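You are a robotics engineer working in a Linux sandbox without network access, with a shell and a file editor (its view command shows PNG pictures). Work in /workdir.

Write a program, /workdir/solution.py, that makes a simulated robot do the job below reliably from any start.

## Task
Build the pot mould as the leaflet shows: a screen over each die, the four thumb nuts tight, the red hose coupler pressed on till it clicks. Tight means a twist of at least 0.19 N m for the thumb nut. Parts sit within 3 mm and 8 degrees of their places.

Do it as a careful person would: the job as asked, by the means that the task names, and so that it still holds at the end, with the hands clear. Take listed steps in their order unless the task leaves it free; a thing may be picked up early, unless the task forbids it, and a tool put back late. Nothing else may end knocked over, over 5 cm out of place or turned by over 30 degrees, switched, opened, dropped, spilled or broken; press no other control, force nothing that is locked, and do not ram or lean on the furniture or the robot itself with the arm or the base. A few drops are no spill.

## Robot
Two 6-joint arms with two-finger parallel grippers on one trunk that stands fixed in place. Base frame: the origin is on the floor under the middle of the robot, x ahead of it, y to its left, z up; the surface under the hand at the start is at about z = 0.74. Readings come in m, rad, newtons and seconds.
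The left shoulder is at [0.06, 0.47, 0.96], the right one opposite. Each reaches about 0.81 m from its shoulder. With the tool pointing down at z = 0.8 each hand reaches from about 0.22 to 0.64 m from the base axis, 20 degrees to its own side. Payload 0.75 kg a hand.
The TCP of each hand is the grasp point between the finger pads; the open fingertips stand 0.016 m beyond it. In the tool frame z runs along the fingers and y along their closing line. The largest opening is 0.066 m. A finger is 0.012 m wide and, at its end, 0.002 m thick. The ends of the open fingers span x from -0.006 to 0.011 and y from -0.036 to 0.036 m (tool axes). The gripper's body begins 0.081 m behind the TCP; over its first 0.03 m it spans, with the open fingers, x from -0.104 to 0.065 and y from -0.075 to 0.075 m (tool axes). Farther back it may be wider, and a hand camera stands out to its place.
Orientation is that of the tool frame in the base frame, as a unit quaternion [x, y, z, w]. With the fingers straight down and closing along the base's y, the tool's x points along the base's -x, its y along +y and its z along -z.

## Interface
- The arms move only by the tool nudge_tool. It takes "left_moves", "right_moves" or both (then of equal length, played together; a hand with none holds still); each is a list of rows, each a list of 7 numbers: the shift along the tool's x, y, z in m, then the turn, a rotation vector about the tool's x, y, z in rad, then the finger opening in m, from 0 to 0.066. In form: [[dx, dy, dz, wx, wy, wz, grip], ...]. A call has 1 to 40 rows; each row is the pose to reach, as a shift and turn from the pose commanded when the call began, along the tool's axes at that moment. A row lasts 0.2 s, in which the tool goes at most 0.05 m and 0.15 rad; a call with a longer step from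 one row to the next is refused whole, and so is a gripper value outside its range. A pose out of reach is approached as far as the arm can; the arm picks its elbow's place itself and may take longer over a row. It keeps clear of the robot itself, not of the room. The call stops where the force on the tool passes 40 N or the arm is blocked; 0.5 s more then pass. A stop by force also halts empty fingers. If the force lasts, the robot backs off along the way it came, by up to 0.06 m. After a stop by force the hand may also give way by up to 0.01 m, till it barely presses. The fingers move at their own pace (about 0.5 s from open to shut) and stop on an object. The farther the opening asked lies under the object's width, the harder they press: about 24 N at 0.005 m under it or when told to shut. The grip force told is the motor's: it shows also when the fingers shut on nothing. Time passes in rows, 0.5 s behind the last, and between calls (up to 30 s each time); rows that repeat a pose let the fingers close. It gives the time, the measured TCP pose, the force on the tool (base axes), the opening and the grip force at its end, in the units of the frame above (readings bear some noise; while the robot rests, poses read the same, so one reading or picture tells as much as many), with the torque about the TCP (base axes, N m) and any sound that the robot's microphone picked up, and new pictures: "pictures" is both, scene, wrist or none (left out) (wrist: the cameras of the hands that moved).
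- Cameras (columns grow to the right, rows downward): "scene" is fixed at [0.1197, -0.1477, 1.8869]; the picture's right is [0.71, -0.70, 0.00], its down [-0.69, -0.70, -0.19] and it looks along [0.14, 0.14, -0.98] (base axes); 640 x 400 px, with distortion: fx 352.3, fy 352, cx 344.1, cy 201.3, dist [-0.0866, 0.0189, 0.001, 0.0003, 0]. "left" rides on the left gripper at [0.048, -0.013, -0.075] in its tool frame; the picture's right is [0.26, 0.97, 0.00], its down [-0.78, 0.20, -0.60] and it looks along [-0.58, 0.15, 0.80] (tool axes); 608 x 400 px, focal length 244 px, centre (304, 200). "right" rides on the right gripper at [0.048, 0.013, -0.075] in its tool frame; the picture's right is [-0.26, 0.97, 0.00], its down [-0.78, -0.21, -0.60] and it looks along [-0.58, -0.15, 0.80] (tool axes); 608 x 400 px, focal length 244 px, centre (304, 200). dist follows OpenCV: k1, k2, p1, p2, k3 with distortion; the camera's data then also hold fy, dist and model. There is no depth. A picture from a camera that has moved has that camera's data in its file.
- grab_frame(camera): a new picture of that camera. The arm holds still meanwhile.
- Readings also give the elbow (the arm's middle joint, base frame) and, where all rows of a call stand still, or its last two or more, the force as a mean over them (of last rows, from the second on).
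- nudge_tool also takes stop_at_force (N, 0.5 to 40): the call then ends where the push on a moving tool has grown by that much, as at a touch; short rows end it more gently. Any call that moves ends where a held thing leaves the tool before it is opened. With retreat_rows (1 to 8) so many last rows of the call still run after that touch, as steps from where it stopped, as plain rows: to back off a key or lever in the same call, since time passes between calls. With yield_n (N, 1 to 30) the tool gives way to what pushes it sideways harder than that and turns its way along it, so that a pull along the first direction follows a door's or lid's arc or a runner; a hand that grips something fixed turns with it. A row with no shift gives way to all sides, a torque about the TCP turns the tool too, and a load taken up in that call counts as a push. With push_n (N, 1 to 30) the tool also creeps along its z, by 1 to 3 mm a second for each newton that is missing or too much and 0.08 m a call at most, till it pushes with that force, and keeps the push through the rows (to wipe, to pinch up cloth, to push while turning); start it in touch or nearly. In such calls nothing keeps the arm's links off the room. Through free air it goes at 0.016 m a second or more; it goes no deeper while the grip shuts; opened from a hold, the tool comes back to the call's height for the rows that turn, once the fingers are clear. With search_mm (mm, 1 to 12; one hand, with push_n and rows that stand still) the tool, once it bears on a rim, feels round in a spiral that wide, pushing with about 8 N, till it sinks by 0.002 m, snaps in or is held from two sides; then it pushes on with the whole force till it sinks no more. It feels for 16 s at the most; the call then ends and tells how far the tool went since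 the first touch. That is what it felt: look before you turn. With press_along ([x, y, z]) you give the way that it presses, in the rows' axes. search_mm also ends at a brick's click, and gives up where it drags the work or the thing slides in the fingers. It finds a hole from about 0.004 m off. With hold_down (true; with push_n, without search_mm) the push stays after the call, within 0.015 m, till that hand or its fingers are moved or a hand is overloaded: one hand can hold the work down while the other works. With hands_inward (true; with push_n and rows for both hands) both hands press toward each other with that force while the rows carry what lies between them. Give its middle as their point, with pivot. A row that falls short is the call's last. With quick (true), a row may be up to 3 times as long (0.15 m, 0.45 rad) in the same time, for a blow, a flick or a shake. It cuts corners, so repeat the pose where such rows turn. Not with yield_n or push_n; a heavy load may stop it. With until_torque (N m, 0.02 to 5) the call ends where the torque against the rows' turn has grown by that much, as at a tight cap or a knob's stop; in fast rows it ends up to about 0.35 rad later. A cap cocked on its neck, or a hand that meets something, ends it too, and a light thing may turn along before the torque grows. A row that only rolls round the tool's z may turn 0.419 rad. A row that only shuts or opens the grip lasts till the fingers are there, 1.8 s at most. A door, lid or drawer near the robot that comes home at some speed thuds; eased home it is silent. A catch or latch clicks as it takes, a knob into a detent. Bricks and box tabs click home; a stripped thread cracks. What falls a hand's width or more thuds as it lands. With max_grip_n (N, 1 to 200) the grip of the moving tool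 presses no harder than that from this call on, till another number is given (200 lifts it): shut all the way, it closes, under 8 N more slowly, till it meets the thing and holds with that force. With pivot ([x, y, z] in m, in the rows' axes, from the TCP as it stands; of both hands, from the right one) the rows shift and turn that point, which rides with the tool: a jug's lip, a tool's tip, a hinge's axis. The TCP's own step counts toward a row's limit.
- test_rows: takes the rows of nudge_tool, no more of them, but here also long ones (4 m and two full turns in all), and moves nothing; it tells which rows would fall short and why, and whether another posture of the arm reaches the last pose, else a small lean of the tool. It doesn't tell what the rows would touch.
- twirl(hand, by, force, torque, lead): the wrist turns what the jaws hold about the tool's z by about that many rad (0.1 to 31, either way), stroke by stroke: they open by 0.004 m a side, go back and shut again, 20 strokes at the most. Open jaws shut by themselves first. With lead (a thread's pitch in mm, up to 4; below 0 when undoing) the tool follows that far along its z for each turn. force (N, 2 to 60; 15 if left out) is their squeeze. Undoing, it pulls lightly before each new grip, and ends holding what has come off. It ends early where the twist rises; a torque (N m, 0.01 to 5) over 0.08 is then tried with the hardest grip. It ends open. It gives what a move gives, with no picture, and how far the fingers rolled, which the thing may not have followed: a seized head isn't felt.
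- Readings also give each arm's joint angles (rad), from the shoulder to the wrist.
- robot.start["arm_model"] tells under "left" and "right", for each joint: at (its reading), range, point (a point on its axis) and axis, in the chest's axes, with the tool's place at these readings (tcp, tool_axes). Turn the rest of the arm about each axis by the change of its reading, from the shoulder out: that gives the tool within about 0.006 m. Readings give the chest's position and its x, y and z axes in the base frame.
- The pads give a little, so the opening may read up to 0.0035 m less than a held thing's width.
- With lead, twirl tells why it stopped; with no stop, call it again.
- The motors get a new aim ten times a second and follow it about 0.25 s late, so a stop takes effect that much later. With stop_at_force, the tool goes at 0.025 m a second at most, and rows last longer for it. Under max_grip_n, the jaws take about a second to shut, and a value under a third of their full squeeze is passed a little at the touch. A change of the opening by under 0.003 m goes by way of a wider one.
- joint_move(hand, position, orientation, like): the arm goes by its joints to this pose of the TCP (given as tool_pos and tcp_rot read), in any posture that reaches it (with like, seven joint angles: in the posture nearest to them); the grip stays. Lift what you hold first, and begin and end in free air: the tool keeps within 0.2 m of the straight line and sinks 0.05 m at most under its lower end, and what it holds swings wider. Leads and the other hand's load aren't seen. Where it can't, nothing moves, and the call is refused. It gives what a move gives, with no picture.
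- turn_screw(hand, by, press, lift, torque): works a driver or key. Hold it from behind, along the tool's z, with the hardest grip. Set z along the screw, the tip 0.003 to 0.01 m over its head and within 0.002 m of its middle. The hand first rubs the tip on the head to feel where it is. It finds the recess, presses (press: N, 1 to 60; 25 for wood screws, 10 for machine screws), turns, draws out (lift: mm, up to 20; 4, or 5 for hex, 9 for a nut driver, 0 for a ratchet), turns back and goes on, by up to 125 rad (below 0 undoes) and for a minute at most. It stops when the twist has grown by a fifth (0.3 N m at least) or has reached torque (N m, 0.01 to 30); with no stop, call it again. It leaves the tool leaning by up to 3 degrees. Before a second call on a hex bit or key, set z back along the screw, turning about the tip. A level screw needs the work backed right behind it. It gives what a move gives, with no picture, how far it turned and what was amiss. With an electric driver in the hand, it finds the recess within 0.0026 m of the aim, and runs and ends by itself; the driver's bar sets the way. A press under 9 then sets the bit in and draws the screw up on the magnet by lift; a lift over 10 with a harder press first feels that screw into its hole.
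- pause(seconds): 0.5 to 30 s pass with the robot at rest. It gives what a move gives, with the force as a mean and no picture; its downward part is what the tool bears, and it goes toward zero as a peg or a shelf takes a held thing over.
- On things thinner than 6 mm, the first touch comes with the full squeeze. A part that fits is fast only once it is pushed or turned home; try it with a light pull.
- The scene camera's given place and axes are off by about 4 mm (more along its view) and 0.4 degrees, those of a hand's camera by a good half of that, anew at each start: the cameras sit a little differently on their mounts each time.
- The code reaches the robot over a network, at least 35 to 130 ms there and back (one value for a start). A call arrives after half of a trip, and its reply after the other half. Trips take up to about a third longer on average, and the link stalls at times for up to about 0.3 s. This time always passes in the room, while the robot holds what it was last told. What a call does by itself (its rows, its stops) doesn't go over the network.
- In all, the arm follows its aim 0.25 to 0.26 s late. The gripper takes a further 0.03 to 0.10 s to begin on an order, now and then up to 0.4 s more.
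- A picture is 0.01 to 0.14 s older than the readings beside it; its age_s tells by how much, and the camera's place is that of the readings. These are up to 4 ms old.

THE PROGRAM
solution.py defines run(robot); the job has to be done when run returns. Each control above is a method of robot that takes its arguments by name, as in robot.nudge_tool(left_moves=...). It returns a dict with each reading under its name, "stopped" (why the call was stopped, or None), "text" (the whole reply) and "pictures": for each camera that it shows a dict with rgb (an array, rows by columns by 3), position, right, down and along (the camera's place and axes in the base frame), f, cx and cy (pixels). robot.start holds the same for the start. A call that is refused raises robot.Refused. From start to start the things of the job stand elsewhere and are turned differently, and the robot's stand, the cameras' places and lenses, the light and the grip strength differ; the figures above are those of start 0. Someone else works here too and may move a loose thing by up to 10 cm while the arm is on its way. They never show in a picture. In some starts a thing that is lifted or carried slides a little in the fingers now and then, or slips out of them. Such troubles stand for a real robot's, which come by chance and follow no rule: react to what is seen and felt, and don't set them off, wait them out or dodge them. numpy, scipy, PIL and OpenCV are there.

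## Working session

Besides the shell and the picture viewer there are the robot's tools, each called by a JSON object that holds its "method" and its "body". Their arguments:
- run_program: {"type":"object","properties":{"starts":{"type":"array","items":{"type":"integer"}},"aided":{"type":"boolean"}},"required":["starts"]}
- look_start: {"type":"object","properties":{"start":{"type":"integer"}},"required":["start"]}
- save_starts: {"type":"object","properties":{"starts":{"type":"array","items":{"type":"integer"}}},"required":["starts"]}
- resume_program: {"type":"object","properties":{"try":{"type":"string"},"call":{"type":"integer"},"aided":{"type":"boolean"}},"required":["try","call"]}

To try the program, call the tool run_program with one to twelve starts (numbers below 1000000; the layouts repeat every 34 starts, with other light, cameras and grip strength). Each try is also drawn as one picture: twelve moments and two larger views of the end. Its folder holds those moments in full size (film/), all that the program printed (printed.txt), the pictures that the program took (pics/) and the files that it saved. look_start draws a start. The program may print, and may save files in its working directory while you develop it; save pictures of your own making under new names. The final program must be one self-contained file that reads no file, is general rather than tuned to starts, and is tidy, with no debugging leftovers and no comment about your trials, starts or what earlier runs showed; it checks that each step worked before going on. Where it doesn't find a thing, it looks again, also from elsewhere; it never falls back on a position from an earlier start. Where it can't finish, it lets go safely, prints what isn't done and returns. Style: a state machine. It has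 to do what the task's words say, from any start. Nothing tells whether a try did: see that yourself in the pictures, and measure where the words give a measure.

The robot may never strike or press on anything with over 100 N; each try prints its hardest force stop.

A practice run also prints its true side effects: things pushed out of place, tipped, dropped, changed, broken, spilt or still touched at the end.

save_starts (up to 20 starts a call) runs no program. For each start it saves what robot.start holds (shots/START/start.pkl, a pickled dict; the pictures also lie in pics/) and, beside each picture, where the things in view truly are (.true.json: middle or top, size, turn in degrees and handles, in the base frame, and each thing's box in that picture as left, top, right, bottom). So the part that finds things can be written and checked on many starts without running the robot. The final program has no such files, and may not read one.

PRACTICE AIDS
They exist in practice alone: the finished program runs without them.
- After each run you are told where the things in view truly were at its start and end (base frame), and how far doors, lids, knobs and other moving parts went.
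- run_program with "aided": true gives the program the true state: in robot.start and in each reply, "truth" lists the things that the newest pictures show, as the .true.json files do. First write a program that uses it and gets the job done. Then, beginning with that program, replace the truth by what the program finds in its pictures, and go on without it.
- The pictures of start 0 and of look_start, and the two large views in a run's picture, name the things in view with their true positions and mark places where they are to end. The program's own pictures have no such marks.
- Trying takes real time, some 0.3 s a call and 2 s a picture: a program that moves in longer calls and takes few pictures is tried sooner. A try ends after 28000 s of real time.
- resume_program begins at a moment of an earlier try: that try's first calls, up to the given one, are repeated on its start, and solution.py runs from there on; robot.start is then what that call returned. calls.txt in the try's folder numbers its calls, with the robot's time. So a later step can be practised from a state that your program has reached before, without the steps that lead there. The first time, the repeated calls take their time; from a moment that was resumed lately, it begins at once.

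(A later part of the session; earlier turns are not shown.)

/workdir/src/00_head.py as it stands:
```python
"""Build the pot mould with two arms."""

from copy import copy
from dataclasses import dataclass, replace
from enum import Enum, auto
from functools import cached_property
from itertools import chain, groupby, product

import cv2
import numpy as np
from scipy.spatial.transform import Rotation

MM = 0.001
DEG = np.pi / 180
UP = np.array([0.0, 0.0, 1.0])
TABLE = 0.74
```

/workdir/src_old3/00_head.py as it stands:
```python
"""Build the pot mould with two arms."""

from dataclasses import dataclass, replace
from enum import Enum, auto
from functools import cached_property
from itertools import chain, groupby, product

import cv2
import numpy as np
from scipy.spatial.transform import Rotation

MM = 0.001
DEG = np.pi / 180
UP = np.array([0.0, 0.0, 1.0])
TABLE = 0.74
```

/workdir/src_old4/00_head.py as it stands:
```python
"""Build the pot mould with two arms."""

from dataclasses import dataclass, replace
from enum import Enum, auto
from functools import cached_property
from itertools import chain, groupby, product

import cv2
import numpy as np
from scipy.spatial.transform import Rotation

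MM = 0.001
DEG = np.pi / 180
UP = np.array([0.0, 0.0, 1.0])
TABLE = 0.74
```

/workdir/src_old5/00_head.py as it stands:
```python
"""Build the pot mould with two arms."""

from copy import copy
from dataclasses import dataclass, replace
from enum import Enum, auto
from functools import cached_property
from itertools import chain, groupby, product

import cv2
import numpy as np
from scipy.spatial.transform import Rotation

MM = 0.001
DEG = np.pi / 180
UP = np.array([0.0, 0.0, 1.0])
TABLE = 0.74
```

```bash
cd /workdir/runs/029_start223 && ls *.jpg | tr '\n' ' ' | head -c 3000; grep -n "coupler" log.txt | cut -c1-200 | head -30
```

```text
v0007_s.jpg v0012_r.jpg v0015_r.jpg v0018_r.jpg v0021_r.jpg v0024_r.jpg v0031_l.jpg v0034_l.jpg v0037_l.jpg v0040_l.jpg v0043_l.jpg v0048_r.jpg v0053_r.jpg v0061_r.jpg v0064_r.jpg v0069_r.jpg v0080_r.jpg v0086_l.jpg v0090_l.jpg v0096_l.jpg v0099_l.jpg v0105_l.jpg v0117_l.jpg v0121_l.jpg v0126_l.jpg v0132_l.jpg v0135_l.jpg v0140_l.jpg v0150_l.jpg v0154_l.jpg v0159_l.jpg v0169_l.jpg v0173_l.jpg v0180_l.jpg v0190_l.jpg v0194_l.jpg v0199_l.jpg v0205_l.jpg v0212_l.jpg v0215_l.jpg v0219_l.jpg v0225_l.jpg v0228_l.jpg v0232_l.jpg v0243_l.jpg v0247_l.jpg v0252_l.jpg v0260_l.jpg v0263_l.jpg v0270_l.jpg v0280_l.jpg v0284_l.jpg v0289_l.jpg v0296_l.jpg v0300_l.jpg v0305_l.jpg v0314_l.jpg v0318_l.jpg v0322_l.jpg v0328_l.jpg v0331_l.jpg v0336_l.jpg v0348_l.jpg v0354_r.jpg v0359_r.jpg v0366_r.jpg v0369_r.jpg v0374_r.jpg v0384_r.jpg v0390_l.jpg v0394_l.jpg v0400_l.jpg v0403_l.jpg v0407_l.jpg v0418_l.jpg v0424_r.jpg v0429_r.jpg v0435_r.jpg v0439_r.jpg v0444_r.jpg v0452_r.jpg v0458_l.jpg v0463_l.jpg v0474_l.jpg v0477_l.jpg v0482_l.jpg v0493_l.jpg v0497_l.jpg v0501_l.jpg v0510_l.jpg v0513_l.jpg v0520_l.jpg v0531_l.jpg v0537_r.jpg v0542_r.jpg v0551_r.jpg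 v0554_r.jpg v0559_r.jpg v0571_r.jpg v0575_r.jpg v0579_r.jpg v0588_r.jpg v0591_r.jpg v0596_r.jpg v0604_r.jpg v0610_l.jpg v0614_l.jpg v0620_l.jpg v0623_l.jpg v0628_l.jpg v0640_l.jpg v0644_l.jpg v0648_l.jpg v0654_l.jpg v0658_l.jpg v0663_l.jpg v0667_l.jpg v0678_l.jpg v0683_l.jpg v0686_l.jpg v0689_l.jpg v0694_l.jpg v0698_l.jpg v0703_l.jpg v0707_l.jpg v0716_l.jpg v0719_l.jpg v0722_l.jpg v0726_l.jpg v0737_l.jpg v0742_l.jpg v0745_l.jpg v0748_l.jpg v0752_l.jpg v0756_l.jpg v0762_l.jpg v0765_l.jpg v0769_l.jpg v0772_l.jpg v0783_l.jpg v0788_l.jpg v0791_l.jpg v0794_l.jpg v0798_l.jpg v0802_l.jpg v0805_l.jpg v0809_l.jpg v0815_l.jpg v0818_l.jpg v0821_l.jpg v0824_l.jpg v0832_l.jpg v0836_l.jpg v0839_l.jpg v0842_l.jpg v0846_l.jpg v0850_l.jpg v0859_l.jpg v0862_l.jpg v0865_l.jpg v0869_l.jpg v0879_l.jpg v0884_l.jpg v0888_l.jpg v0891_l.jpg v0895_l.jpg v0899_l.jpg v0905_l.jpg v0908_l.jpg v0914_l.jpg v0918_l.jpg v0928_l.jpg v0933_l.jpg v0936_l.jpg v0939_l.jpg v0943_l.jpg v0947_l.jpg v0956_l.jpg v0959_l.jpg v0963_l.jpg v0966_l.jpg v0974_l.jpg v0980_l.jpg v0983_l.jpg v0986_l.jpg v0990_l.jpg v0995_l.jpg v1001_l.jpg v1004_l.jpg v1007_l.jpg v1011_l.jpg v1022_l.jpg v1027_l.jpg v1030_l.jpg v1033_l.jpg v1037_l.jpg v1041_l.jpg v1048_l.jpg v1051_l.jpg v1054_l.jpg v1057_l.jpg v1065_l.jpg v1069_l.jpg v1072_l.jpg v1075_l.jpg v1080_l.jpg 17:[7 12s] sighted hose coupler (451.1 -166.4 740.0 y0.0 l0.0) 0.35
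29:[15 40s] sighted hose coupler (456.8 -171.6 740.0 y0.0 l0.0) 0.70
526:[510 670s]   seek hose coupler ['h0 0.72'] [ 0.06  0.15 -0.  ] 
677:[658 866s]   look v0658_l merit 0.64 shake 0.1mm 0.05deg bar2:0.13/0.36 coupler18:0.06/1.00
682:[663 870s]   look v0663_l merit 0.65 shake 0.2mm 0.06deg bar2:0.17/0.39 coupler18:0.05/1.00
686:[667 873s]   look v0667_l merit 0.65 shake 0.1mm 0.12deg bar2:0.16/0.60 coupler18:0.09/1.00
697:[678 882s]   look v0678_l merit 0.51 shake 0.1mm 0.07deg bar2:0.13/1.00 coupler18:0.13/1.00
700:[683 889s]   look v0683_l merit 0.54 shake 0.3mm 0.09deg bar1:0.22/0.57 coupler18:0.00/0.32
704:[689 897s]   look v0689_l merit 0.52 shake 0.3mm 0.11deg bar2:0.12/1.00 coupler18:0.05/1.00
711:[694 901s]   look v0694_l merit 0.61 shake 0.2mm 0.11deg bar2:0.14/0.75 coupler18:0.12/1.00
716:[698 906s]   look v0698_l merit 0.65 shake 0.1mm 0.12deg bar2:0.18/0.57 coupler18:0.09/1.00
722:[703 912s]   look v0703_l merit 0.65 shake 0.3mm 0.10deg bar2:0.16/0.84 coupler18:0.09/1.00
727:[707 916s]   look v0707_l merit 0.64 shake 0.1mm 0.09deg bar2:0.17/0.86 coupler18:0.07/1.00
735:[716 925s]   look v0716_l merit 0.69 shake 0.2mm 0.07deg bar2:0.17/0.38 coupler18:0.10/0.66
739:[719 927s]   look v0719_l merit 0.67 shake 0.1mm 0.07deg bar2:0.15/0.34 coupler18:0.05/1.00
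742:[722 929s]   look v0722_l merit 0.67 shake 0.2mm 0.04deg bar2:0.14/0.39 coupler18:0.04/1.00
746:[726 932s]   look v0726_l merit 0.64 shake 0.2mm 0.13deg bar2:0.16/0.68 coupler18:0.08/1.00
757:[737 942s]   look v0737_l merit 0.52 shake 0.1mm 0.12deg bar2:0.13/1.00 coupler18:0.09/1.00
764:[748 957s]   look v0748_l merit 0.54 shake 0.3mm 0.10deg bar2:0.12/1.00 coupler18:0.05/1.00
771:[752 961s]   look v0752_l merit 0.64 shake 0.1mm 0.05deg bar2:0.18/0.86 coupler18:0.10/1.00
776:[756 965s]   look v0756_l merit 0.64 shake 0.1mm 0.11deg bar2:0.18/0.86 coupler18:0.07/1.00
781:[762 972s]   look v0762_l merit 0.68 shake 0.2mm 0.06deg bar2:0.11/0.36 coupler18:0.11/0.66
785:[765 975s]   look v0765_l merit 0.67 shake 0.2mm 0.02deg bar2:0.13/0.33 coupler18:0.08/0.95
789:[769 978s]   look v0769_l merit 0.67 shake 0.1mm 0.08deg bar2:0.17/0.41 coupler18:0.08/1.00
792:[772 980s]   look v0772_l merit 0.65 shake 0.3mm 0.10deg bar2:0.16/0.66 coupler18:0.08/1.00
803:[783 990s]   look v0783_l merit 0.51 shake 0.2mm 0.08deg bar2:0.13/1.00 coupler18:0.13/1.00
806:[788 996s]   look v0788_l merit 0.51 shake 0.3mm 0.08deg bar1:0.19/0.55 coupler18:0.00/0.34
810:[794 1004s]   look v0794_l merit 0.53 shake 0.3mm 0.10deg bar2:0.14/1.00 coupler18:0.06/1.00
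818:[798 1008s]   look v0798_l merit 0.49 shake 0.1mm 0.07deg bar1:0.16/1.00 screen15:0.37/0.62 screen16:0.34/0.84 coupler17:0.07/1.00
831:[805 1027s]   look v0805_l merit 0.64 shake 0.3mm 0.04deg bar1:0.17/0.87 coupler17:0.12/1.00
```

View /workdir/runs/029_start223/v0683_l.jpg

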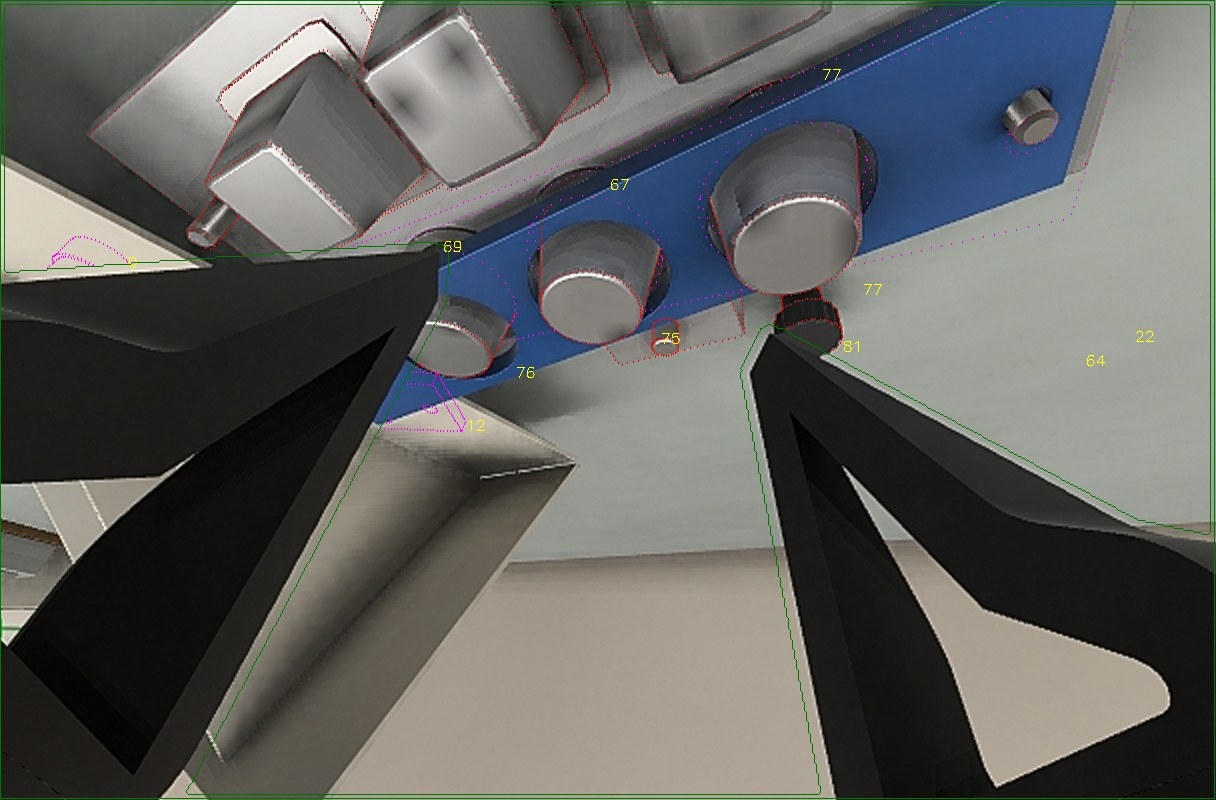

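View /workdir/runs/029_start223/film.png

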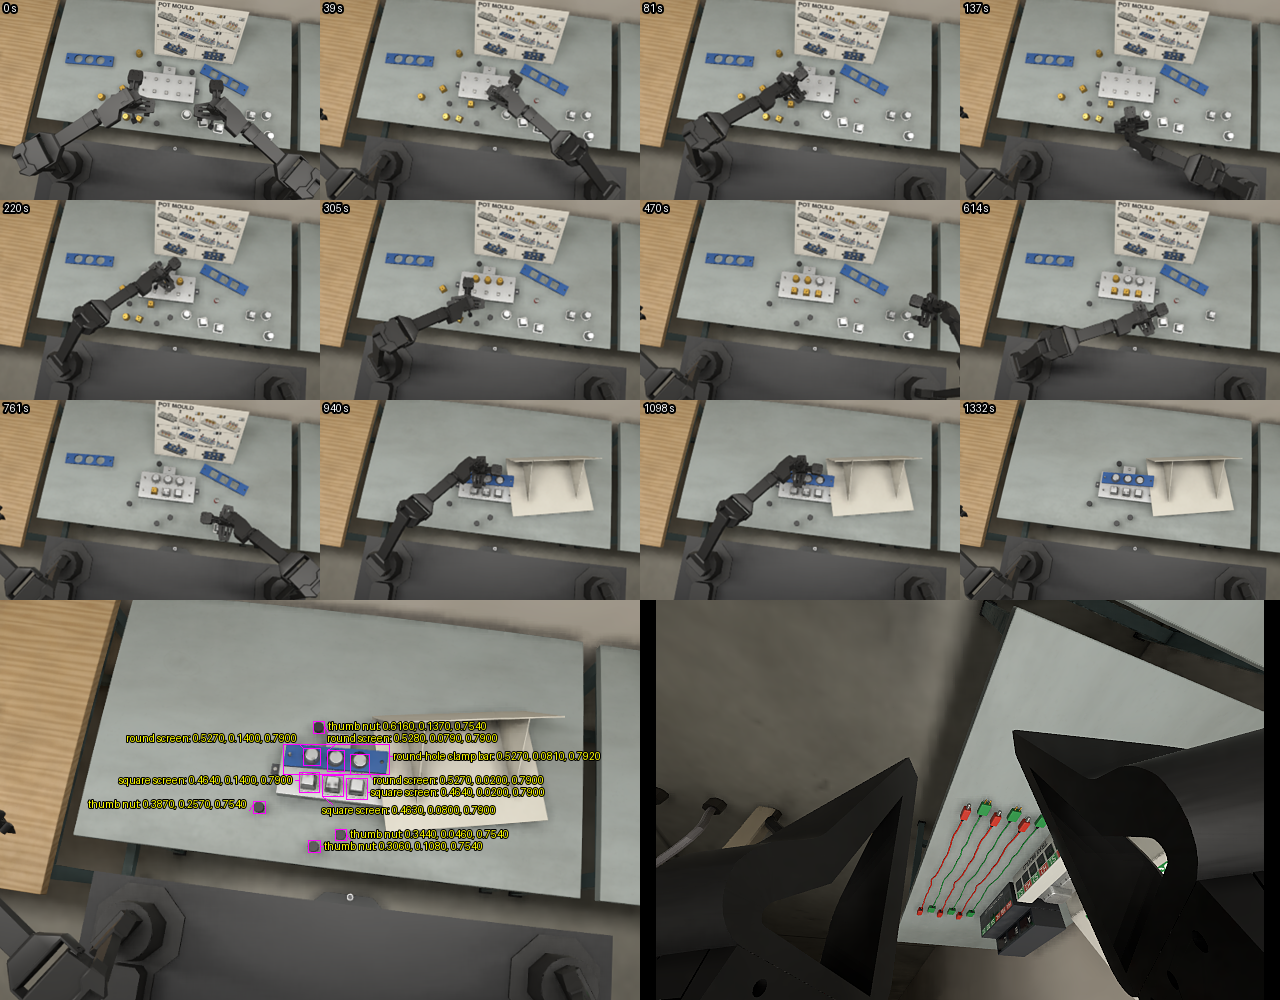

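View /workdir/runs/029_start223/v0689_l.jpg

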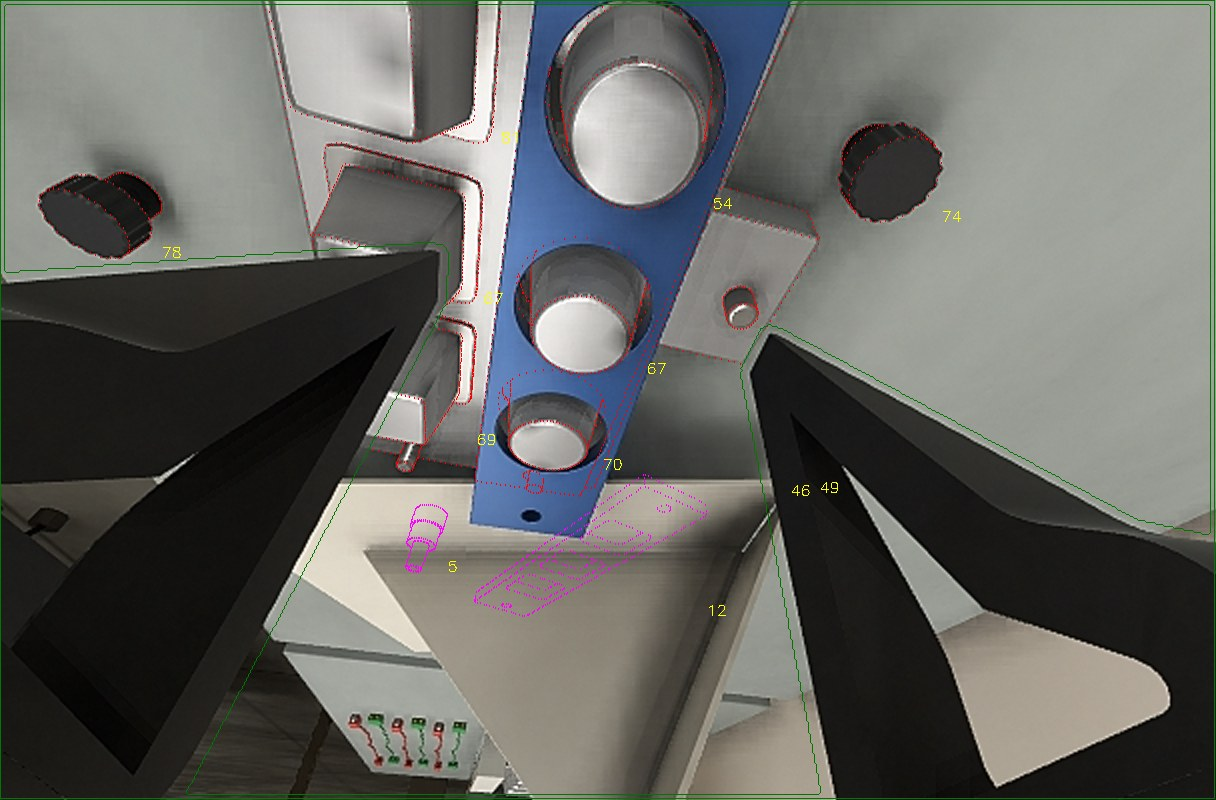

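```bash
cd /workdir/runs/029_start223 && grep -n -i "leaflet" log.txt | head; awk -F'[][ ]' '$2>=528 && $2<=660' log.txt | grep -v settle | cut -c1-260 | head -120; ls film | head -20
```

```text
[531 692s]   look v0531_l merit 0.74 shake 0.4mm 0.08deg
[531 692s] VERIFY
[531 692s]   sits square screen (1.0 -0.2 -0.3 y0.8 l2.2) 0.75/1.00 [('square screen', [0.464, 0.02, 0.79], 0.0, 0, [0.772, 0.809]), ('square die', [0.463, 0.02, 0.789], -90.0, 0, [0.772, 0.806])]
[531 692s] CHOOSE
[531 692s] LOCATE
[537 708s]   seek square screen ['r0 0.00', 's0 0.70'] [ 0.23 -0.08 -0.  ] 
[537 708s]   look v0537_r merit 0.73 shake 0.2mm 0.04deg
[537 708s] GRASP
[537 708s]   plan square screen (403.9 -352.6 740.0 y86.6 l0.0) right cost 2.2 tilt 40 [ 0.  0. 25.] to (-32.0 0.0 32.0 y0.0 l0.0) [-0.05  0.51  2.13  1.02  0.85 -2.35]
[542 713s]   seek square screen ['r0 0.00', 's0 0.70'] [0.14 1.65 0.  ] 
[542 713s]   look v0542_r merit 0.70 shake 0.2mm 0.04deg
[548 719s]   shut [ 1.38  0.06 -0.83] F [-1.  0.  1.] M [-0.05 -0.01 -0.08] open 33.1 sq 32 [('square screen', [0.407, -0.357, 0.759], -4.0, 0, [0.74, 0.777])]
[549 721s] CARRY
[551 722s]   held square screen 0.73 ['0.81', '0.70', '0.75'] [ 0.53 -0.15 -0.12 -9.11 12.73  4.18]
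[551 722s]   look v0551_r merit 0.80 shake 0.2mm 0.05deg
[551 722s]   carry cost 0.8 yaw 91 tilt 39 [ 0.81  1.11  0.72  0.59  0.91 -0.98] F [-0.  1. -0.] M [-0.01  0.01  0.02] open 33.1 sq 33
[552 726s] ALIGN
[554 728s]   held square screen 0.79 ['0.79', '0.73', '0.64'] [ -0.23  -0.17   0.12  -9.29  -7.86 -12.73]
[554 728s]   look v0554_r merit 0.75 shake 0.2mm 0.13deg
[559 731s]   held square screen 0.79 ['0.79', '0.68', '0.63'] [-0.29 -0.03  0.25 -2.88 -6.56 -4.14]
[559 731s]   look v0559_r merit 0.74 shake 0.3mm 0.07deg
[564 736s]   over [ 0.7   0.07 38.32] F [-2. -2. -0.] M [-0.01  0.01  0.05] open 33.1 sq 33 [('square die', [0.463, 0.08, 0.789], -180.0, 0, [0.772, 0.806]), ('square screen', [0.464, 0.079, 0.829], 0.0, 1, [0.81, 0.849])]
[564 736s] INSERT
[565 737s]   wiggle 0.0 [-1.13 -2.16 25.48] F [1. 1. 1.] M [ 0.01  0.02 -0.02] open 33.1 sq 33
[566 738s]   wiggle 0.0 [-0.64  0.32  0.34] F [-3. -1.  3.] M [ 0.01 -0.03  0.02] open 33.1 sq 33
[566 738s] RELEASE
[571 742s]   look v0571_r merit 0.74 shake 0.3mm 0.10deg
[571 742s] VERIFY
[571 742s]   sits square screen (-0.1 -0.1 -0.1 y0.3 l1.1) 0.77/0.66 [('square die', [0.463, 0.08, 0.789], -180.0, 0, [0.772, 0.806]), ('square screen', [0.463, 0.08, 0.79], 0.0, 0, [0.772, 0.809])]
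[571 742s] CHOOSE
[571 742s] LOCATE
[575 754s]   seek square screen ['r0 0.00', 's0 0.75'] [ 0.06  0.45 -0.  ] 
[575 754s]   look v0575_r merit 0.71 shake 0.2mm 0.04deg
[575 754s] GRASP
[575 754s]   plan square screen (319.0 -194.9 740.0 y-3.2 l0.0) right cost 3.4 tilt -0 [ 0.  0. 25.] to (-122.0 -108.9 -0.0 y44.7 l0.0) [ 0.81  0.45  1.97 -0.02  0.74 -0.62]
[579 764s]   seek square screen ['r0 0.00', 's0 0.73'] [ 0.22  0.01 -0.  ] 
[579 764s]   look v0579_r merit 0.74 shake 0.1mm 0.04deg
[585 769s]   shut [-0.24 -0.46  0.19] F [1. 1. 2.] M [-0.09 -0.06 -0.05] open 32.4 sq 33 [('square screen', [0.322, -0.199, 0.759], 176.0, 0, [0.74, 0.777])]
[586 771s] CARRY
[588 772s]   held square screen 0.80 ['0.80', '0.76', '0.64'] [ 0.07 -0.25  0.34 -3.56  2.45 -0.88]
[588 772s]   look v0588_r merit 0.78 shake 0.0mm 0.04deg
[588 772s]   carry cost 0.0 yaw 45 tilt 0 [ 0.96  0.9   1.1  -0.03  1.16  0.25] F [-1.  0. -2.] M [0.   0.   0.04] open 32.4 sq 33
[589 775s] ALIGN
[591 776s]   held square screen 0.73 ['0.69', '0.66', '0.63'] [ 0.16 -0.05 -0.52 -8.75  7.32  8.71]
[591 776s]   look v0591_r merit 0.70 shake 0.2mm 0.09deg
[596 781s]   held square screen 0.79 ['0.77', '0.71', '0.71'] [-0.1   0.85 -0.9   9.44 16.02 -2.01]
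[596 781s]   look v0596_r merit 0.68 shake 0.4mm 0.06deg
[598 783s]   over [-0.34 -0.2   3.83] F [-1. -2. -0.] M [-0.03  0.02  0.02] open 32.4 sq 33 [('square screen', [0.372, -0.03, 0.763], 135.0, 0, [0.744, 0.782])]
[598 783s] INSERT
[599 784s]   wiggle 0.0 [ 0.43  0.47 -0.38] F [-0. -1.  3.] M [ 0.04  0.13 -0.02] open 32.4 sq 33
[599 784s] RELEASE
[604 788s]   look v0604_r merit 0.72 shake 0.2mm 0.05deg
[604 788s] CHOOSE
[604 788s] LOCATE
[610 805s]   seek square screen ['r0 0.00', 's0 0.75'] [-0.32  0.18  0.  ] 
[610 805s]   look v0610_l merit 0.77 shake 0.3mm 0.08deg
[610 805s] GRASP
[610 805s]   plan square screen (369.4 -25.7 740.0 y45.3 l0.0) left cost 0.3 tilt 15 [ 0.  0. 25.] to (-32.0 60.0 32.0 y0.0 l0.0) [-1.03  0.87  1.16  0.06  0.85 -0.29]
[614 809s]   seek square screen ['r0 0.00', 's0 0.69'] [0.26 0.12 0.  ] 
[614 809s]   look v0614_l merit 0.76 shake 0.3mm 0.07deg
[617 812s]   shut [ 0.54 -0.79 -0.72] F [ 1. -1. -1.] M [ 0.05 -0.02 -0.02] open 32.6 sq 33 [('square screen', [0.373, -0.03, 0.759], 135.0, 0, [0.74, 0.777])]
[618 814s] CARRY
[620 815s]   held square screen 0.75 ['0.71', '0.70', '0.67'] [-0.1  -1.37 -0.25 -9.97  6.51  0.92]
[620 815s]   look v0620_l merit 0.75 shake 0.2mm 0.06deg
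[620 815s]   carry cost 0.2 yaw -90 tilt 14 [-0.6   0.66  1.45 -0.28  0.9   1.12] F [ 0.  0. -1.] M [-0.02 -0.01  0.04] open 32.6 sq 33
[621 818s] ALIGN
[623 819s]   held square screen 0.70 ['0.70', '0.67', '0.68'] [ 0.02  0.02 -0.15 -7.1  -8.65  5.44]
[623 819s]   look v0623_l merit 0.71 shake 0.2mm 0.13deg
[628 823s]   held square screen 0.74 ['0.74', '0.70', '0.71'] [-0.04  0.2   0.39 -6.2   2.07  5.69]
[628 823s]   look v0628_l merit 0.73 shake 0.2mm 0.10deg
[633 827s]   over [-1.15 -0.38 37.64] F [ 1. -1.  0.] M [ 0.04 -0.01  0.02] open 32.6 sq 33 [('square die', [0.463, 0.14, 0.789], 90.0, 0, [0.772, 0.806]), ('square screen', [0.462, 0.14, 0.828], 90.0, 1, [0.809, 0.847])]
[633 827s] INSERT
[634 828s]   wiggle 0.0 [-0.8   1.07 30.4 ] F [-1.  0.  0.] M [-0.02  0.04  0.02] open 32.6 sq 33
[635 830s]   wiggle 0.0 [ 0.43 -0.6   0.49] F [ 0. -0.  1.] M [ 0.03 -0.01  0.03] open 32.6 sq 33
[635 830s] RELEASE
[640 834s]   look v0640_l merit 0.73 shake 0.5mm 0.12deg
[640 834s] VERIFY
[640 834s]   sits square screen (1.3 0.2 -1.0 y0.2 l1.9) 0.72/1.00 [('square die', [0.463, 0.14, 0.789], 90.0, 0, [0.772, 0.806]), ('square screen', [0.464, 0.14, 0.79], 90.0, 0, [0.772, 0.809])]
[640 834s] CHOOSE
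[640 834s] LOCATE
[644 844s]   seek round-hole bar ['r0 0.88', 's0 0.52'] [-0.55  0.09  0.  ] 
[644 844s]   look v0644_l merit 0.88 shake 0.8mm 0.12deg
[644 844s] GRASP
[644 844s]   plan round-hole bar (594.1 516.3 740.0 y2.3 l0.0) left cost 0.5 tilt 15 [  0. -15.   5.] to (32.0 0.0 34.3 y0.0 l0.0) [-0.04  0.93  1.12  0.26  1.13 -1.77]
[648 848s]   seek round-hole bar ['r0 0.89', 's0 0.51'] [0.02 0.4  0.  ] 
[648 848s]   look v0648_l merit 0.93 shake 0.4mm 0.05deg
[651 852s]   shut [0.56 0.72 0.2 ] F [-1. -0.  2.] M [-0.1  -0.22 -0.04] open 56.4 sq 33 [('round-hole clamp bar', [0.601, 0.512, 0.745], -88.0, 0, [0.74, 0.75])]
[652 854s] CARRY
[654 855s]   held round-hole bar 0.96 ['0.96', '0.96', '0.97'] [-0.02  0.22 -0.17 -1.88  6.29 -0.24]
[654 855s]   look v0654_l merit 0.94 shake 0.0mm 0.00deg
[654 855s]   carry cost 0.1 yaw -90 tilt 15 [-0.59  0.97  0.91 -0.27  1.12  1.06] F [ 0. -1. -4.] M [ 0.01 -0.04  0.03] open 56.4 sq 33
[656 865s] ALIGN
[658 866s]   held round-hole bar 0.95 ['0.95', '0.95', '0.39'] [ -0.03  -0.25  -0.59 -30.31  -0.83   3.52]
[658 866s]   look v0658_l merit 0.64 shake 0.1mm 0.05deg bar2:0.13/0.36 coupler18:0.06/1.00
00_0s.png
01_39s.png
02_81s.png
03_137s.png
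04_220s.png
05_305s.png
06_470s.png
07_614s.png
08_761s.png
09_940s.png
10_1098s.png
11_1332s.png
```

```bash
cd /workdir && cat src/60_plan.py
```

```text
# ---------------------------------------------------------------------------------------------
# Planning: which arm takes which part, how, and by which way
# ---------------------------------------------------------------------------------------------

CRUISE = TABLE + 0.095      # clear of everything on the table and on the mould
STAND_EDGE, STAND_TOP = 0.19, 0.84      # the robot keeps its hands out of the room behind and below these
RELAY_COST = 2.5
LEVEL = 0.14                # the slant up to which the fingers count as side by side

# Joint angles that a planned pose keeps within, and the stretch before them over which it grows costly.
EASY_LOW = np.array([-2.0, -1.5, 0.42, -2.5, 0.28, -2.85])
EASY_HIGH = np.array([2.0, 1.24, 2.8, 2.5, 2.1, 2.85])
EASY_STRETCH = np.array([0.3, 0.17, 0.45, 1.2, 0.35, 1.2])


def lattice(xs, ys, zs):
    return np.array(list(product(xs, ys, zs))) * MM


def finger_section(z):
    """Points round a finger at this place along it, y counted from its pad."""
    sections = np.array([(-59, -28, 25, 7, 34), (-52, -25, 27, 6, 32), (-44, -22, 26.5, 5.5, 29),
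                         (-36, -19, 20, 4.5, 24), (-23, -14.5, 16.5, 3.7, 18.5), (15.6, -1, 8.6, 0, 2.3)])
    low, high, inner, outer = (np.interp(z, sections[:, 0], column) for column in sections.T[1:])
    xs, ys = (np.linspace(a, b, int((b - a) / 8) + 2) for a, b in ((low, high), (inner, outer)))
    return np.vstack([lattice(xs[1:-1], (inner, outer), [z]), lattice((low, high), ys, [z])])


FINGER_POINTS = np.vstack([finger_section(z) for z in np.linspace(15.6, -59, 16)])
BODY_POINTS = np.vstack([lattice((-28, 28), range(-75, 76, 15), (-81, -115)),
                         lattice((38, 47, 57, 66), (-26, -17, -9, 0), (-66, -75, -83, -92)),
                         lattice((-105, -82, -60), range(-26, 27, 13), (-100, -145))])


def hand_points(arm, opening):
    """Points on the hand's surface in the tool frame."""
    return np.vstack(both_fingers(FINGER_POINTS, opening) + [BODY_POINTS * (1, arm.sign, 1)])


@dataclass(frozen=True, eq=False)
class Grip:
    tool: np.ndarray        # the tool's pose in the part's frame
    width: float
    cost: float
    margin: float = 16 * MM

    @property
    def opening(self):
        return min(self.width + self.margin, WIDE)


def release_opening(kind, width):
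    return width + (3.5 if kind.family == "bar" else 10) * MM


def grips(place, width, tilts, cost=0.0, yaw=0):
    return [Grip(hand_pose(np.array(place) * MM, yaw * DEG, tilt * DEG), width * MM, cost + ((tilt - 15) / 35) ** 2)
            for tilt in tilts]


def bar_grips(web):
    """Across the bar, near enough to its middle for it to stay level, or on a web between two windows."""
    across = [grip for back in (0, 15, 28, 38)
              for grip in grips((0, -back, 5), 56.7, (0, 15, 25, 33, 40, 44, 48), (back / 28) ** 3, 90)]
    return across + [grip for y in (PITCH / 2, -PITCH / 2) for grip in grips((0, y, 5.5), web, (15, 30, 38, 45), 1)]


def cone_grips(height, width, square):
    """Above the centre of mass; far away, leaning near the top; a square part also askew, past its corners."""
    steep = (38, 43, 46, 49, 52, 55)
    found = grips((0, 0, height), width, (0, 15, 25, 33, 40)) + grips((0, 0, height + 5), width - 1.5, steep, 0.7)
    for yaw, (depth, cost) in product((-28, -14, 14, 28, 45) * square, ((8, 2), (5, 6))):
        place = rot_z(yaw * DEG) @ (depth, 0, height + 5)
        found += grips(place, width - 1.5 + abs(yaw) / 4.5, steep, cost + abs(yaw) / 10, yaw)
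    return found


GRIPS = {ROUND_DIE: cone_grips(22, 31.1, False),
         SQUARE_DIE: cone_grips(22, 27.9, True),
         ROUND_SCREEN: cone_grips(25, 35.5, False),
         SQUARE_SCREEN: cone_grips(25, 32, True),
         ROUND_BAR: bar_grips(14.1),
         SQUARE_BAR: bar_grips(18.6),
         NUT: grips((0, 0, 19.5), 27.2, (22, 30, 38)) + grips((0, 0, 22.5), 27.2, (43, 47, 51), 0.5),
         COUPLER: grips((0, 0, 20), 20.4, (15, 25, 33, 40)) + grips((0, 0, 37), 11.2, (33, 40, 44, 48, 52), 1)}


def toppled_grips(kind, top, foot):
    """From the side of its top or of its foot, each with a height on its axis and its width there; or by its ends."""
    found = [Grip(hand_pose(height * MM * UP, 0, sign * tilt * DEG), width * MM, 0.0)
             for (height, width), tilts in ((top, range(42, 100, 6)), (foot, range(102, 163, 6)))
             for sign, tilt in product((1, -1), tilts)]
    lying = pose(kind.height / 2 * UP, rot_y(-90 * DEG))
    found += [Grip(lying @ hand_pose((0, 0, 0), yaw * DEG, tilt * DEG), kind.height, 3.0)
              for yaw, tilt in product((90, -90), (-40, -20, 0, 20, 40) if kind.folds else [0])]
    return [replace(grip, tool=grip.tool @ pose(3 * MM * UP)) for grip in found]


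TOPPLED_GRIPS = {kind: toppled_grips(kind, top, foot) for kind, top, foot in (
    (ROUND_DIE, (18, 32.5), (11, 34.5)), (SQUARE_DIE, (18, 29.5), (11, 31.5)),
    (ROUND_SCREEN, (23, 36.5), (1, 52.2)), (SQUARE_SCREEN, (23, 33.5), (1, 49.2)),
    (NUT, (21, 27.2), (5, 17.3)), (COUPLER, (21, 20.4), (7, 23.8)))}


def tight_grips(kind):
    """For a part that is wedged in: barely open, a little along its axis, or not so deep."""
    return [replace(grip, tool=shifted(grip.tool, z=along * MM) @ pose(-back * MM * UP), margin=6 * MM,
                    cost=min(grip.cost, 1) + 4 + (abs(along) + back) / 10)
            for grip, along, back in product(GRIPS[kind] + TOPPLED_GRIPS.get(kind, []), (0, 4, -4), (0, 3))
            if along == 0 or grip not in GRIPS[kind]]


def alike(kind):
    """The turns about its axis that leave a part the same."""
    count = kind.folds or 24
    return [pose(rot=rot_z(2 * np.pi * k / count)) for k in range(count)]


@dataclass
class Plan:
    cost: float = np.inf
    arm: Arm = None
    thing: Thing = None
    grip: Grip = None
    slot: Slot = None
    setbacks: int = 0


def cheapest(plans):
    return min(plans, key=lambda plan: plan.cost, default=Plan())


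class Planner:
    """Makes one decision on the world as it is believed now. `part` is the one to be handled."""

    def __init__(self, world, part=None, as_filled=()):
        self.world, self.part = world, part
        things = world.standing() + [Thing(slot.kind, world.seat(slot), None) for slot in as_filled]
        self.obstacles = [(thing, inverse(thing.frame)) for thing in things if thing is not part]
        self.known = {}

    # Poses

    def gap_to_things(self, points):
        points = points[points[:, 2] < CRUISE]
        gap = 0.05
        for thing, back in self.obstacles:
            near = points[np.hypot(*(points - thing.middle).T[:2]) < thing.kind.radius + 0.03]
            if len(near):
                gap = min(gap, thing.kind.shape.gaps(apply(back, near)).min())
        return gap

    def gap_to_leaflet(self, points):
        leaflet = self.world.leaflet
        return np.inf if leaflet is None else LEAFLET_ROOM.gaps(apply(inverse(leaflet), points)).min()

    def crowding(self, arm, tool, opening, brush=0.0):
        """The cost of the hand's nearness to things, the leaflet, the stand and, fingertips aside, the table."""
        local = hand_points(arm, opening)
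        points = apply(tool, local)
        if points[:, 2].min() < TABLE - 2 * MM:
            return np.inf
        gap = min(self.gap_to_things(points) + brush, self.gap_to_leaflet(points),
                  np.maximum(points[:, 0] - STAND_EDGE, points[:, 2] - STAND_TOP).min(),
                  points[local[:, 2] < -0.02, 2].min() - TABLE)
        return np.inf if gap < 0 else 3 * max(1 - gap / (12 * MM), 0) ** 3

    @staticmethod
    def strain(arm, tool, slant=LEVEL):
        """The cost of a pose's nearness to the ends of the arm's range, and of a slant of the closing line."""
        if tool[2, 2] > -0.5 or abs(tool[2, 1]) > slant:
            return np.inf
        joints = arm.solve(tool)
        room = np.minimum(joints - EASY_LOW, EASY_HIGH - joints) / EASY_STRETCH
        if room.min() < 0:
            return np.inf
        hanging = max(joints[1] + 0.015 - JOINT_HIGH[1], 0)     # only its sag takes the shoulder so far
        return (3 * (np.clip(1 - room, 0, 1) ** 2).sum() + 0.03 * (joints[3] ** 2 + joints[5] ** 2)
                + 150 * hanging + 20 * max(abs(tool[2, 1]) - LEVEL, 0))

    def distrust(self, tool):
        """The cost of a pose's nearness to those at which taking a part has failed."""
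        steps = [between(tool, other) for other in self.world.misgrasps if norm((tool - other)[:3, 3]) < 0.06]
        return sum(3 * np.exp(-(norm(step[:3]) / 0.03) ** 2 - (norm(step[3:]) / 0.4) ** 2) for step in steps)

    def cost(self, arm, tool, opening):
        return self.strain(arm, tool) + self.crowding(arm, tool, opening)

    def stance(self, arm, frame, kind, tool, opening, slant=LEVEL, brush=0.0):
        """The best of the like ways to hold a part at `frame`: its cost and the tool in the part's frame."""
        tools = [turn @ tool for turn in alike(kind)]
        best = (np.inf, tool)
        strains = [self.strain(arm, frame @ tool, slant) for tool in tools]
        for strain, tool in sorted(zip(strains, tools), key=lambda pair: pair[0]):
            if strain >= best[0]:
                break
            cost = strain + self.crowding(arm, frame @ tool, opening, brush) + self.distrust(frame @ tool)
            if cost < best[0]:
                best = (cost, tool)
        return best

    # Ways

    @staticmethod
    def moving_points(arm):
        """Points of the hand and of what it holds, in the tool frame."""
        held = [apply(arm.held.frame, arm.held.kind.shape.corners)] if arm.held else []
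        return np.vstack([hand_points(arm, arm.opening)] + held)

    def eased(self, arm, tool):
        """A pose in free air, drawn in or raised until the arm takes it easily and clear of the leaflet."""
        local = self.moving_points(arm)
        for _ in range(60):
            joints = arm.solve(tool)
            if joints[2] < 0.6:
                tool = pose(-4 * MM * rot_z(joints[0])[:, 0]) @ tool
            elif self.gap_to_leaflet(apply(tool, local)) < 5 * MM:
                tool = shifted(tool, x=-5 * MM)
            elif joints[4] < 0.28 or abs(joints[3]) > 2.5:
                tool = shifted(tool, z=8 * MM)
            else:
                break
        return tool

    def aloft(self, arm, tool):
        """The pose raised until the hand and what it holds are at cruising height."""
        lowest = apply(tool, self.moving_points(arm))[:, 2].min()
        return self.eased(arm, shifted(tool, z=max(CRUISE - lowest, 0)))

    def route(self, arm, goal):
        """Poses that swing the hand to the goal, changing its heading, reach, height, yaw and tilt evenly."""
        def polar(tool):
            wrist = apply(tool, -HAND * UP)
            (yaw, tilt), heading = hand_angles(tool), arm.heading(wrist)
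            reach = norm((wrist - arm.shoulder)[:2])
            return np.array([heading, reach, apply(tool, PINCH)[2], wrap(yaw - heading), tilt])
        start, end = polar(arm.tool), polar(goal)
        count = int((abs(end - start) / (0.15, 0.08, 0.08, 0.26, 0.13)).max()) + 2
        tools = []
        for heading, reach, height, turn, tilt in np.linspace(start, end, count)[1:-1]:
            tool = hand_pose((0, 0, height), heading + turn, tilt)
            shift = arm.shoulder + rot_z(heading)[:, 0] * reach - apply(tool, -HAND * UP)
            tools.append(self.eased(arm, shifted(tool, *shift[:2])))
        return tools + [goal]

    def stroke(self, arm, place, tilt, opening):
        """The longest run of falling yaws over which the hand can turn about a place at this tilt."""
        yaws = arm.heading(place) + np.arange(112, -113, -7) * DEG
        runs = groupby(yaws, lambda yaw: self.cost(arm, hand_pose(place, yaw, tilt), opening) < 2.2)
        return max((list(run) for easy, run in runs if easy), key=len, default=[])

    # Plans

    def setting(self, arm, tool, width, slot):
        """The best stance for letting go of a part in its slot."""
        frame = shifted(self.world.seat(slot), z=slot.drop)
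        return self.stance(arm, frame, slot.kind, tool, release_opening(slot.kind, width))

    def setting_cost(self, arm, grip, slot):
        if (arm, grip, slot) not in self.known:
            self.known[arm, grip, slot] = self.setting(arm, grip.tool, grip.width, slot)[0]
        return self.known[arm, grip, slot]

    def takings(self, frame, kind, arms, tight=False):
        """All ways to take up a part that rests at `frame`, as plans without a slot. `tight` ones may brush things."""
        plans = []
        choice = tight_grips(kind) if tight else TOPPLED_GRIPS[kind] if kind.toppled(frame) else GRIPS[kind]
        for arm, grip in product(arms, choice):
            if norm((frame[:3, 3] - arm.shoulder)[:2]) < 0.85:
                cost, tool = self.stance(arm, frame, kind, grip.tool, grip.opening, 0.45 + 0.25 * tight, 4 * MM * tight)
                if cost < np.inf:
                    cost += grip.cost + (0.4 + 0.6 * self.part.failures) * arm.parked
                    plans.append(Plan(cost, arm, self.part, replace(grip, tool=tool)))
        return sorted(plans, key=lambda plan: plan.cost)

    def direct(self, takings, slot):
        best = Plan()
        for plan in takings:
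            if plan.cost < best.cost:
                cost = plan.cost + self.setting_cost(plan.arm, plan.grip, slot)
                best = cheapest([best, replace(plan, cost=cost, slot=slot)])
        return best

    def spare_slots(self, kind, arms, near, most):
        """Free spots on the table, those first that suit these arms and lie near a place."""
        def awkwardness(spot):
            return max(abs(norm((spot - arm.shoulder)[:2]) - 0.45) for arm in arms) + 0.2 * norm(spot - near)
        foot = kind.shape.solids[0].samples[::4, :3]
        slots, taken = [], set()
        for spot in sorted(self.world.table, key=awkwardness):
            if len(taken) < most and all(norm(spot - other) > 0.03 for other in taken):
                for yaw in {0: [0], 2: range(0, 180, 20), 4: [0, 45]}[kind.folds]:
                    frame = pose(spot, rot_z(yaw * DEG))
                    points = apply(frame, foot)
                    room = min(self.gap_to_things(points), self.gap_to_leaflet(points))
                    if room > 14 * MM and self.world.bears(apply(frame, 0.5 * foot[::6])):
                        slots.append(Slot(kind, inverse(self.world.plate.frame) @ frame, spare=True))
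                        taken.add(tuple(spot))
        return slots

    def resting(self, arm, tool, width, spares, limit=np.inf):
        """A plan to put down a part that is held so: upright, nearly so, or lying where it can be stood up."""
        kind, options = self.part.kind, [(0.0, slot) for slot in spares]
        spots = list(dict.fromkeys(tuple(self.world.seat(slot)[:3, 3]) for slot in spares))[:3 * bool(kind.leans)]
        for spot, tilt, yaw in product(np.array(spots), range(-54, 55, 6), range(0, 360, 30)):
            rot = (hand_pose(spot, yaw * DEG, tilt * DEG) @ inverse(tool))[:3, :3]
            lean = lean_of(rot) / DEG
            if lean < 17 or abs(lean - kind.leans[0]) < 17:
                slot = Slot(kind, inverse(self.world.plate.frame) @ kind.resting(spot, rot), spare=True)
                options.append((min(0.5 + (lean / 12) ** 2, 8 + ((lean - kind.leans[0]) / 12) ** 2), slot))
        best = Plan(limit)
        for cost, slot in sorted(options, key=lambda option: option[0]):
            lying = kind.toppled(slot.frame)
            if cost + 3 * lying < best.cost:
                cost += self.setting(arm, tool, width, slot)[0]
                if lying and cost + 3 < best.cost:
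                    takings = self.takings(self.world.seat(slot), kind, [arm])
                    cost += cheapest(plan for plan in takings if plan.grip.tool[2, 2] < -0.45).cost - 3
                best = cheapest([best, Plan(cost + 3 * lying, slot=slot)])
        return best

    def resting_slot(self, arm):
        """A free spot where the arm can put down what it holds, if there is one."""
        spares = self.spare_slots(self.part.kind, [arm], arm.tool[:3, 3], 12)
        return self.resting(arm, inverse(self.part.frame), arm.opening, spares).slot

    def righting(self, takings):
        """A plan that stands a toppled part up, or lays it down so that this is easier."""
        spares = {arm: self.spare_slots(self.part.kind, [arm], self.part.place, 3) for arm in self.world.arms}
        best = Plan()
        for plan in sorted(takings, key=lambda plan: plan.grip.tool[2, 2]):
            if plan.cost < best.cost:
                rest = self.resting(plan.arm, plan.grip.tool, plan.grip.width, spares[plan.arm], best.cost - plan.cost)
                if rest.slot:
                    best = replace(plan, cost=plan.cost + rest.cost, slot=rest.slot)
        return best

    def relay(self, takings, slot, best):
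        """A plan that puts the part where it can be taken anew for the slot, if one beats the best."""
        for first, second in product(self.world.arms, repeat=2):
            own = [plan for plan in takings if plan.arm is first]
            if not own or own[0].cost + RELAY_COST >= best.cost:
                continue
            least = RELAY_COST + min(grip.cost + self.setting_cost(second, grip, slot) for grip in GRIPS[slot.kind])
            if own[0].cost + least >= best.cost:
                continue
            for spare in self.spare_slots(slot.kind, (first, second), self.part.place, 8):
                leg = self.direct(own, spare)
                if leg.cost + least < best.cost:
                    rest = self.direct(self.takings(self.world.seat(spare), slot.kind, [second]), slot)
                    best = cheapest([best, replace(leg, cost=leg.cost + RELAY_COST + rest.cost)])
        return best

    def clearing(self, place):
        """A plan that takes the part out of the way of a place."""
        if self.part.toppled:
            return self.righting(self.own_takings)
        return cheapest(self.direct([plan for plan in self.own_takings if plan.arm is arm], spare)
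                        for arm in self.world.arms
                        for spare in self.spare_slots(self.part.kind, [arm], self.part.place, 12)
                        if norm(self.world.seat(spare)[:3, 3] - place) > self.part.kind.radius + 0.08)

    @cached_property
    def own_takings(self):
        return self.takings(self.part.frame, self.part.kind, self.world.arms)

    def freeing(self):
        """A plan that takes a part out of a tight spot and puts it down in the open."""
        return self.righting(self.takings(self.part.frame, self.part.kind, self.world.arms, tight=True)[:20])

    def plan(self, slot, due):
        """How to get the part on its way to the slot; one that is not yet due stays on the table."""
        if self.part.toppled:
            return self.righting(self.own_takings)
        return self.relay(self.own_takings, slot, self.direct(self.own_takings, slot) if due else Plan())
```

```bash
cd /workdir && grep -n -i "leaflet" src/*.py | cut -c1-200; grep -n "def find_leaflet" -A32 src/*.py | cut -c1-170; cat dev/replay.py
```

```text
src/20_parts.py:18:LEAFLET = Shape(Solid(4, 268, box(1, 209), box(1, 209, x=158), step=6))
src/20_parts.py:19:LEAFLET_ROOM = Solid(0, 275, box(110, 214, x=105), box(28, 214, x=187))      # with its stand and a margin
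src/20_parts.py:132:def leaflet_steps():
src/20_parts.py:133:    """The slots, grouped and ordered as the leaflet has them."""
src/30_picture.py:254:def find_leaflet(picture, plate):
src/30_picture.py:255:    """The pose of the leaflet's foot, which is somewhere behind the plate."""
src/30_picture.py:257:    fits = [fit_alone(picture, LEAFLET, frame, resting_freedom(BASE, frame, 10 * MM))
src/30_picture.py:258:            for frame in sweep(picture, LEAFLET, starts, level_grid(0.08, 4 * MM), keep=4)]
src/50_world.py:89:        self.plate = self.leaflet = self.rim = self.table = None
src/60_plan.py:153:    def gap_to_leaflet(self, points):
src/60_plan.py:154:        leaflet = self.world.leaflet
src/60_plan.py:155:        return np.inf if leaflet is None else LEAFLET_ROOM.gaps(apply(inverse(leaflet), points)).min()
src/60_plan.py:158:        """The cost of the hand's nearness to things, the leaflet, the stand and, fingertips aside, the table."""
src/60_plan.py:163:        gap = min(self.gap_to_things(points) + brush, self.gap_to_leaflet(points),
src/60_plan.py:211:        """A pose in free air, drawn in or raised until the arm takes it easily and clear of the leaflet."""
src/60_plan.py:217:            elif self.gap_to_leaflet(apply(tool, local)) < 5 * MM:
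src/60_plan.py:295:                    room = min(self.gap_to_things(points), self.gap_to_leaflet(points))
src/90_job.py:43:        self.steps = leaflet_steps()
src/90_job.py:242:        """Find the plate, the leaflet and the parts, and calibrate both arms on them."""
src/90_job.py:256:        world.leaflet = find_leaflet(world.scene.picture(), world.plate.frame)
src/30_picture.py:254:def find_leaflet(picture, plate):
src/30_picture.py-255-    """The pose of the leaflet's foot, which is somewhere behind the plate."""
src/30_picture.py-256-    starts = [plate @ pose((0.21, y, 0), rot_z(yaw * DEG)) for y in (-0.16, 0, 0.16) for yaw in range(-21, 22, 3)]
src/30_picture.py-257-    fits = [fit_alone(picture, LEAFLET, frame, resting_freedom(BASE, frame, 10 * MM))
src/30_picture.py-258-            for frame in sweep(picture, LEAFLET, starts, level_grid(0.08, 4 * MM), keep=4)]
src/30_picture.py-259-    frame, quality, _ = max(fits, key=lambda fit: fit[1], default=(None, 0, 0))
src/30_picture.py-260-    return frame if quality > 0.3 else None
src/30_picture.py-261-
src/30_picture.py-262-
src/30_picture.py-263-def colour_spots(picture, family):
src/30_picture.py-264-    """Places on the table where the picture shows the family's colour outside the known things."""
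src/30_picture.py-265-    height, blur, least = BLOBS[family]
src/30_picture.py-266-    colour = kinds_of(family)[0].colour
src/30_picture.py-267-    places = np.dstack([WORK_AREA, np.full(WORK_AREA.shape[:2], TABLE + height * MM)])
src/30_picture.py-268-    pixels = picture.pixels(places)
src/30_picture.py-269-    plan = picture.sample(picture.mask(colour), pixels)
src/30_picture.py-270-    hidden = np.float32(picture.known | picture.blind)
src/30_picture.py-271-    table = picture.sample(np.maximum(picture.mask("table"), 0.5 * hidden), pixels)
src/30_picture.py-272-    share = cv2.GaussianBlur(plan, (0, 0), blur / 3) - 0.6 * cv2.GaussianBlur(plan, (0, 0), blur)
src/30_picture.py-273-    peaks = (share > least) & (share == cv2.dilate(share, np.ones((9, 9))))
src/30_picture.py-274-    peaks = np.argwhere(peaks & (cv2.GaussianBlur(table, (0, 0), 12) > 0.25))
src/30_picture.py-275-    peaks = sorted(peaks, key=lambda at: -share[tuple(at)])[:2 * COUNTS[family] + 3]
src/30_picture.py-276-    return [np.r_[WORK_AREA[tuple(at)], TABLE] for at in peaks]
src/30_picture.py-277-
src/30_picture.py-278-
src/30_picture.py-279-def colour_merit(picture, kind, frame):
src/30_picture.py-280-    """How far the part's pixels have its colour, and those round it the table's (0 to 1)."""
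src/30_picture.py-281-    relative = inverse(picture.frame) @ frame
src/30_picture.py-282-    body, painted = np.zeros_like(picture.blind), np.zeros_like(picture.blind)
src/30_picture.py-283-    for solid in kind.shape.solids:
src/30_picture.py-284-        picture.cover(body, apply(relative, solid.corners))
src/30_picture.py-285-        picture.cover(painted, apply(relative, solid.corners), rim=2)
src/30_picture.py-286-    free = (picture.blind == 0) & (picture.known == 0)
"""replay.py RUN START: helpers to restore a job and replay looks on saved pictures"""
import pickle,sys,time,glob,os,json,re
from PIL import Image
os.chdir('/workdir/tmp')
for f in ['../src/00_head.py','../dev/debug.py']+sorted(glob.glob('../src/[1-9]*.py')):exec(open(f).read())
_LOG=sys.stdout;Thing.lead=0.;Thing.strayed=False;Thing.unseen=0;World.misgrasps=[];Arm.hold=Arm.drift=0
class Replay:
    Refused=KeyError
    def __init__(s,run,start,call):
        s.d=d=f'../runs/{run}_start{start}/'
        calls=[int(l.split()[0]) for l in open(d+'calls.txt') if 'grab_frame' in l]
        s.pics=dict(zip(calls,sorted([p for p in glob.glob(d+'pics/*.png') if '/000_' not in p],key=lambda p:int(os.path.basename(p).split('_')[0]))))
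        cp=[p for p in sorted(glob.glob(d+'job*.pkl')) if int(p[-8:-4])<=call][-1]
        s.job=restore(s,cp);s.w=s.job.world
        for a in s.w.arms:a.wait=lambda:None
    def grab_frame(s,camera):
        p=s.pics[s.call];D=json.load(open(p[:-3]+'json'));D['rgb']=np.array(Image.open(p).convert('RGB'));return {'pictures':{camera:D}}
    def at(s,call):
        s.call=call;_T['calls']=call
        f=glob.glob(s.d+'v%04d_*.pkl'%call)[0];V=pickle.load(open(f,'rb'));_T['truth']=V[4]
        if f[-5]=='s':return s.w.scene
        a=s.w.arms[f[-5]=='r'];a.errors[-6:]=0;a.joints=a.solve(V[0]@inverse(a.mount));a.opening=V[2];return a
    def looks(s,a=0,b=9999):
        return [c for c in sorted(int(os.path.basename(p)[1:5]) for p in glob.glob(s.d+'v*.pkl')) if a<=c<=b]
```

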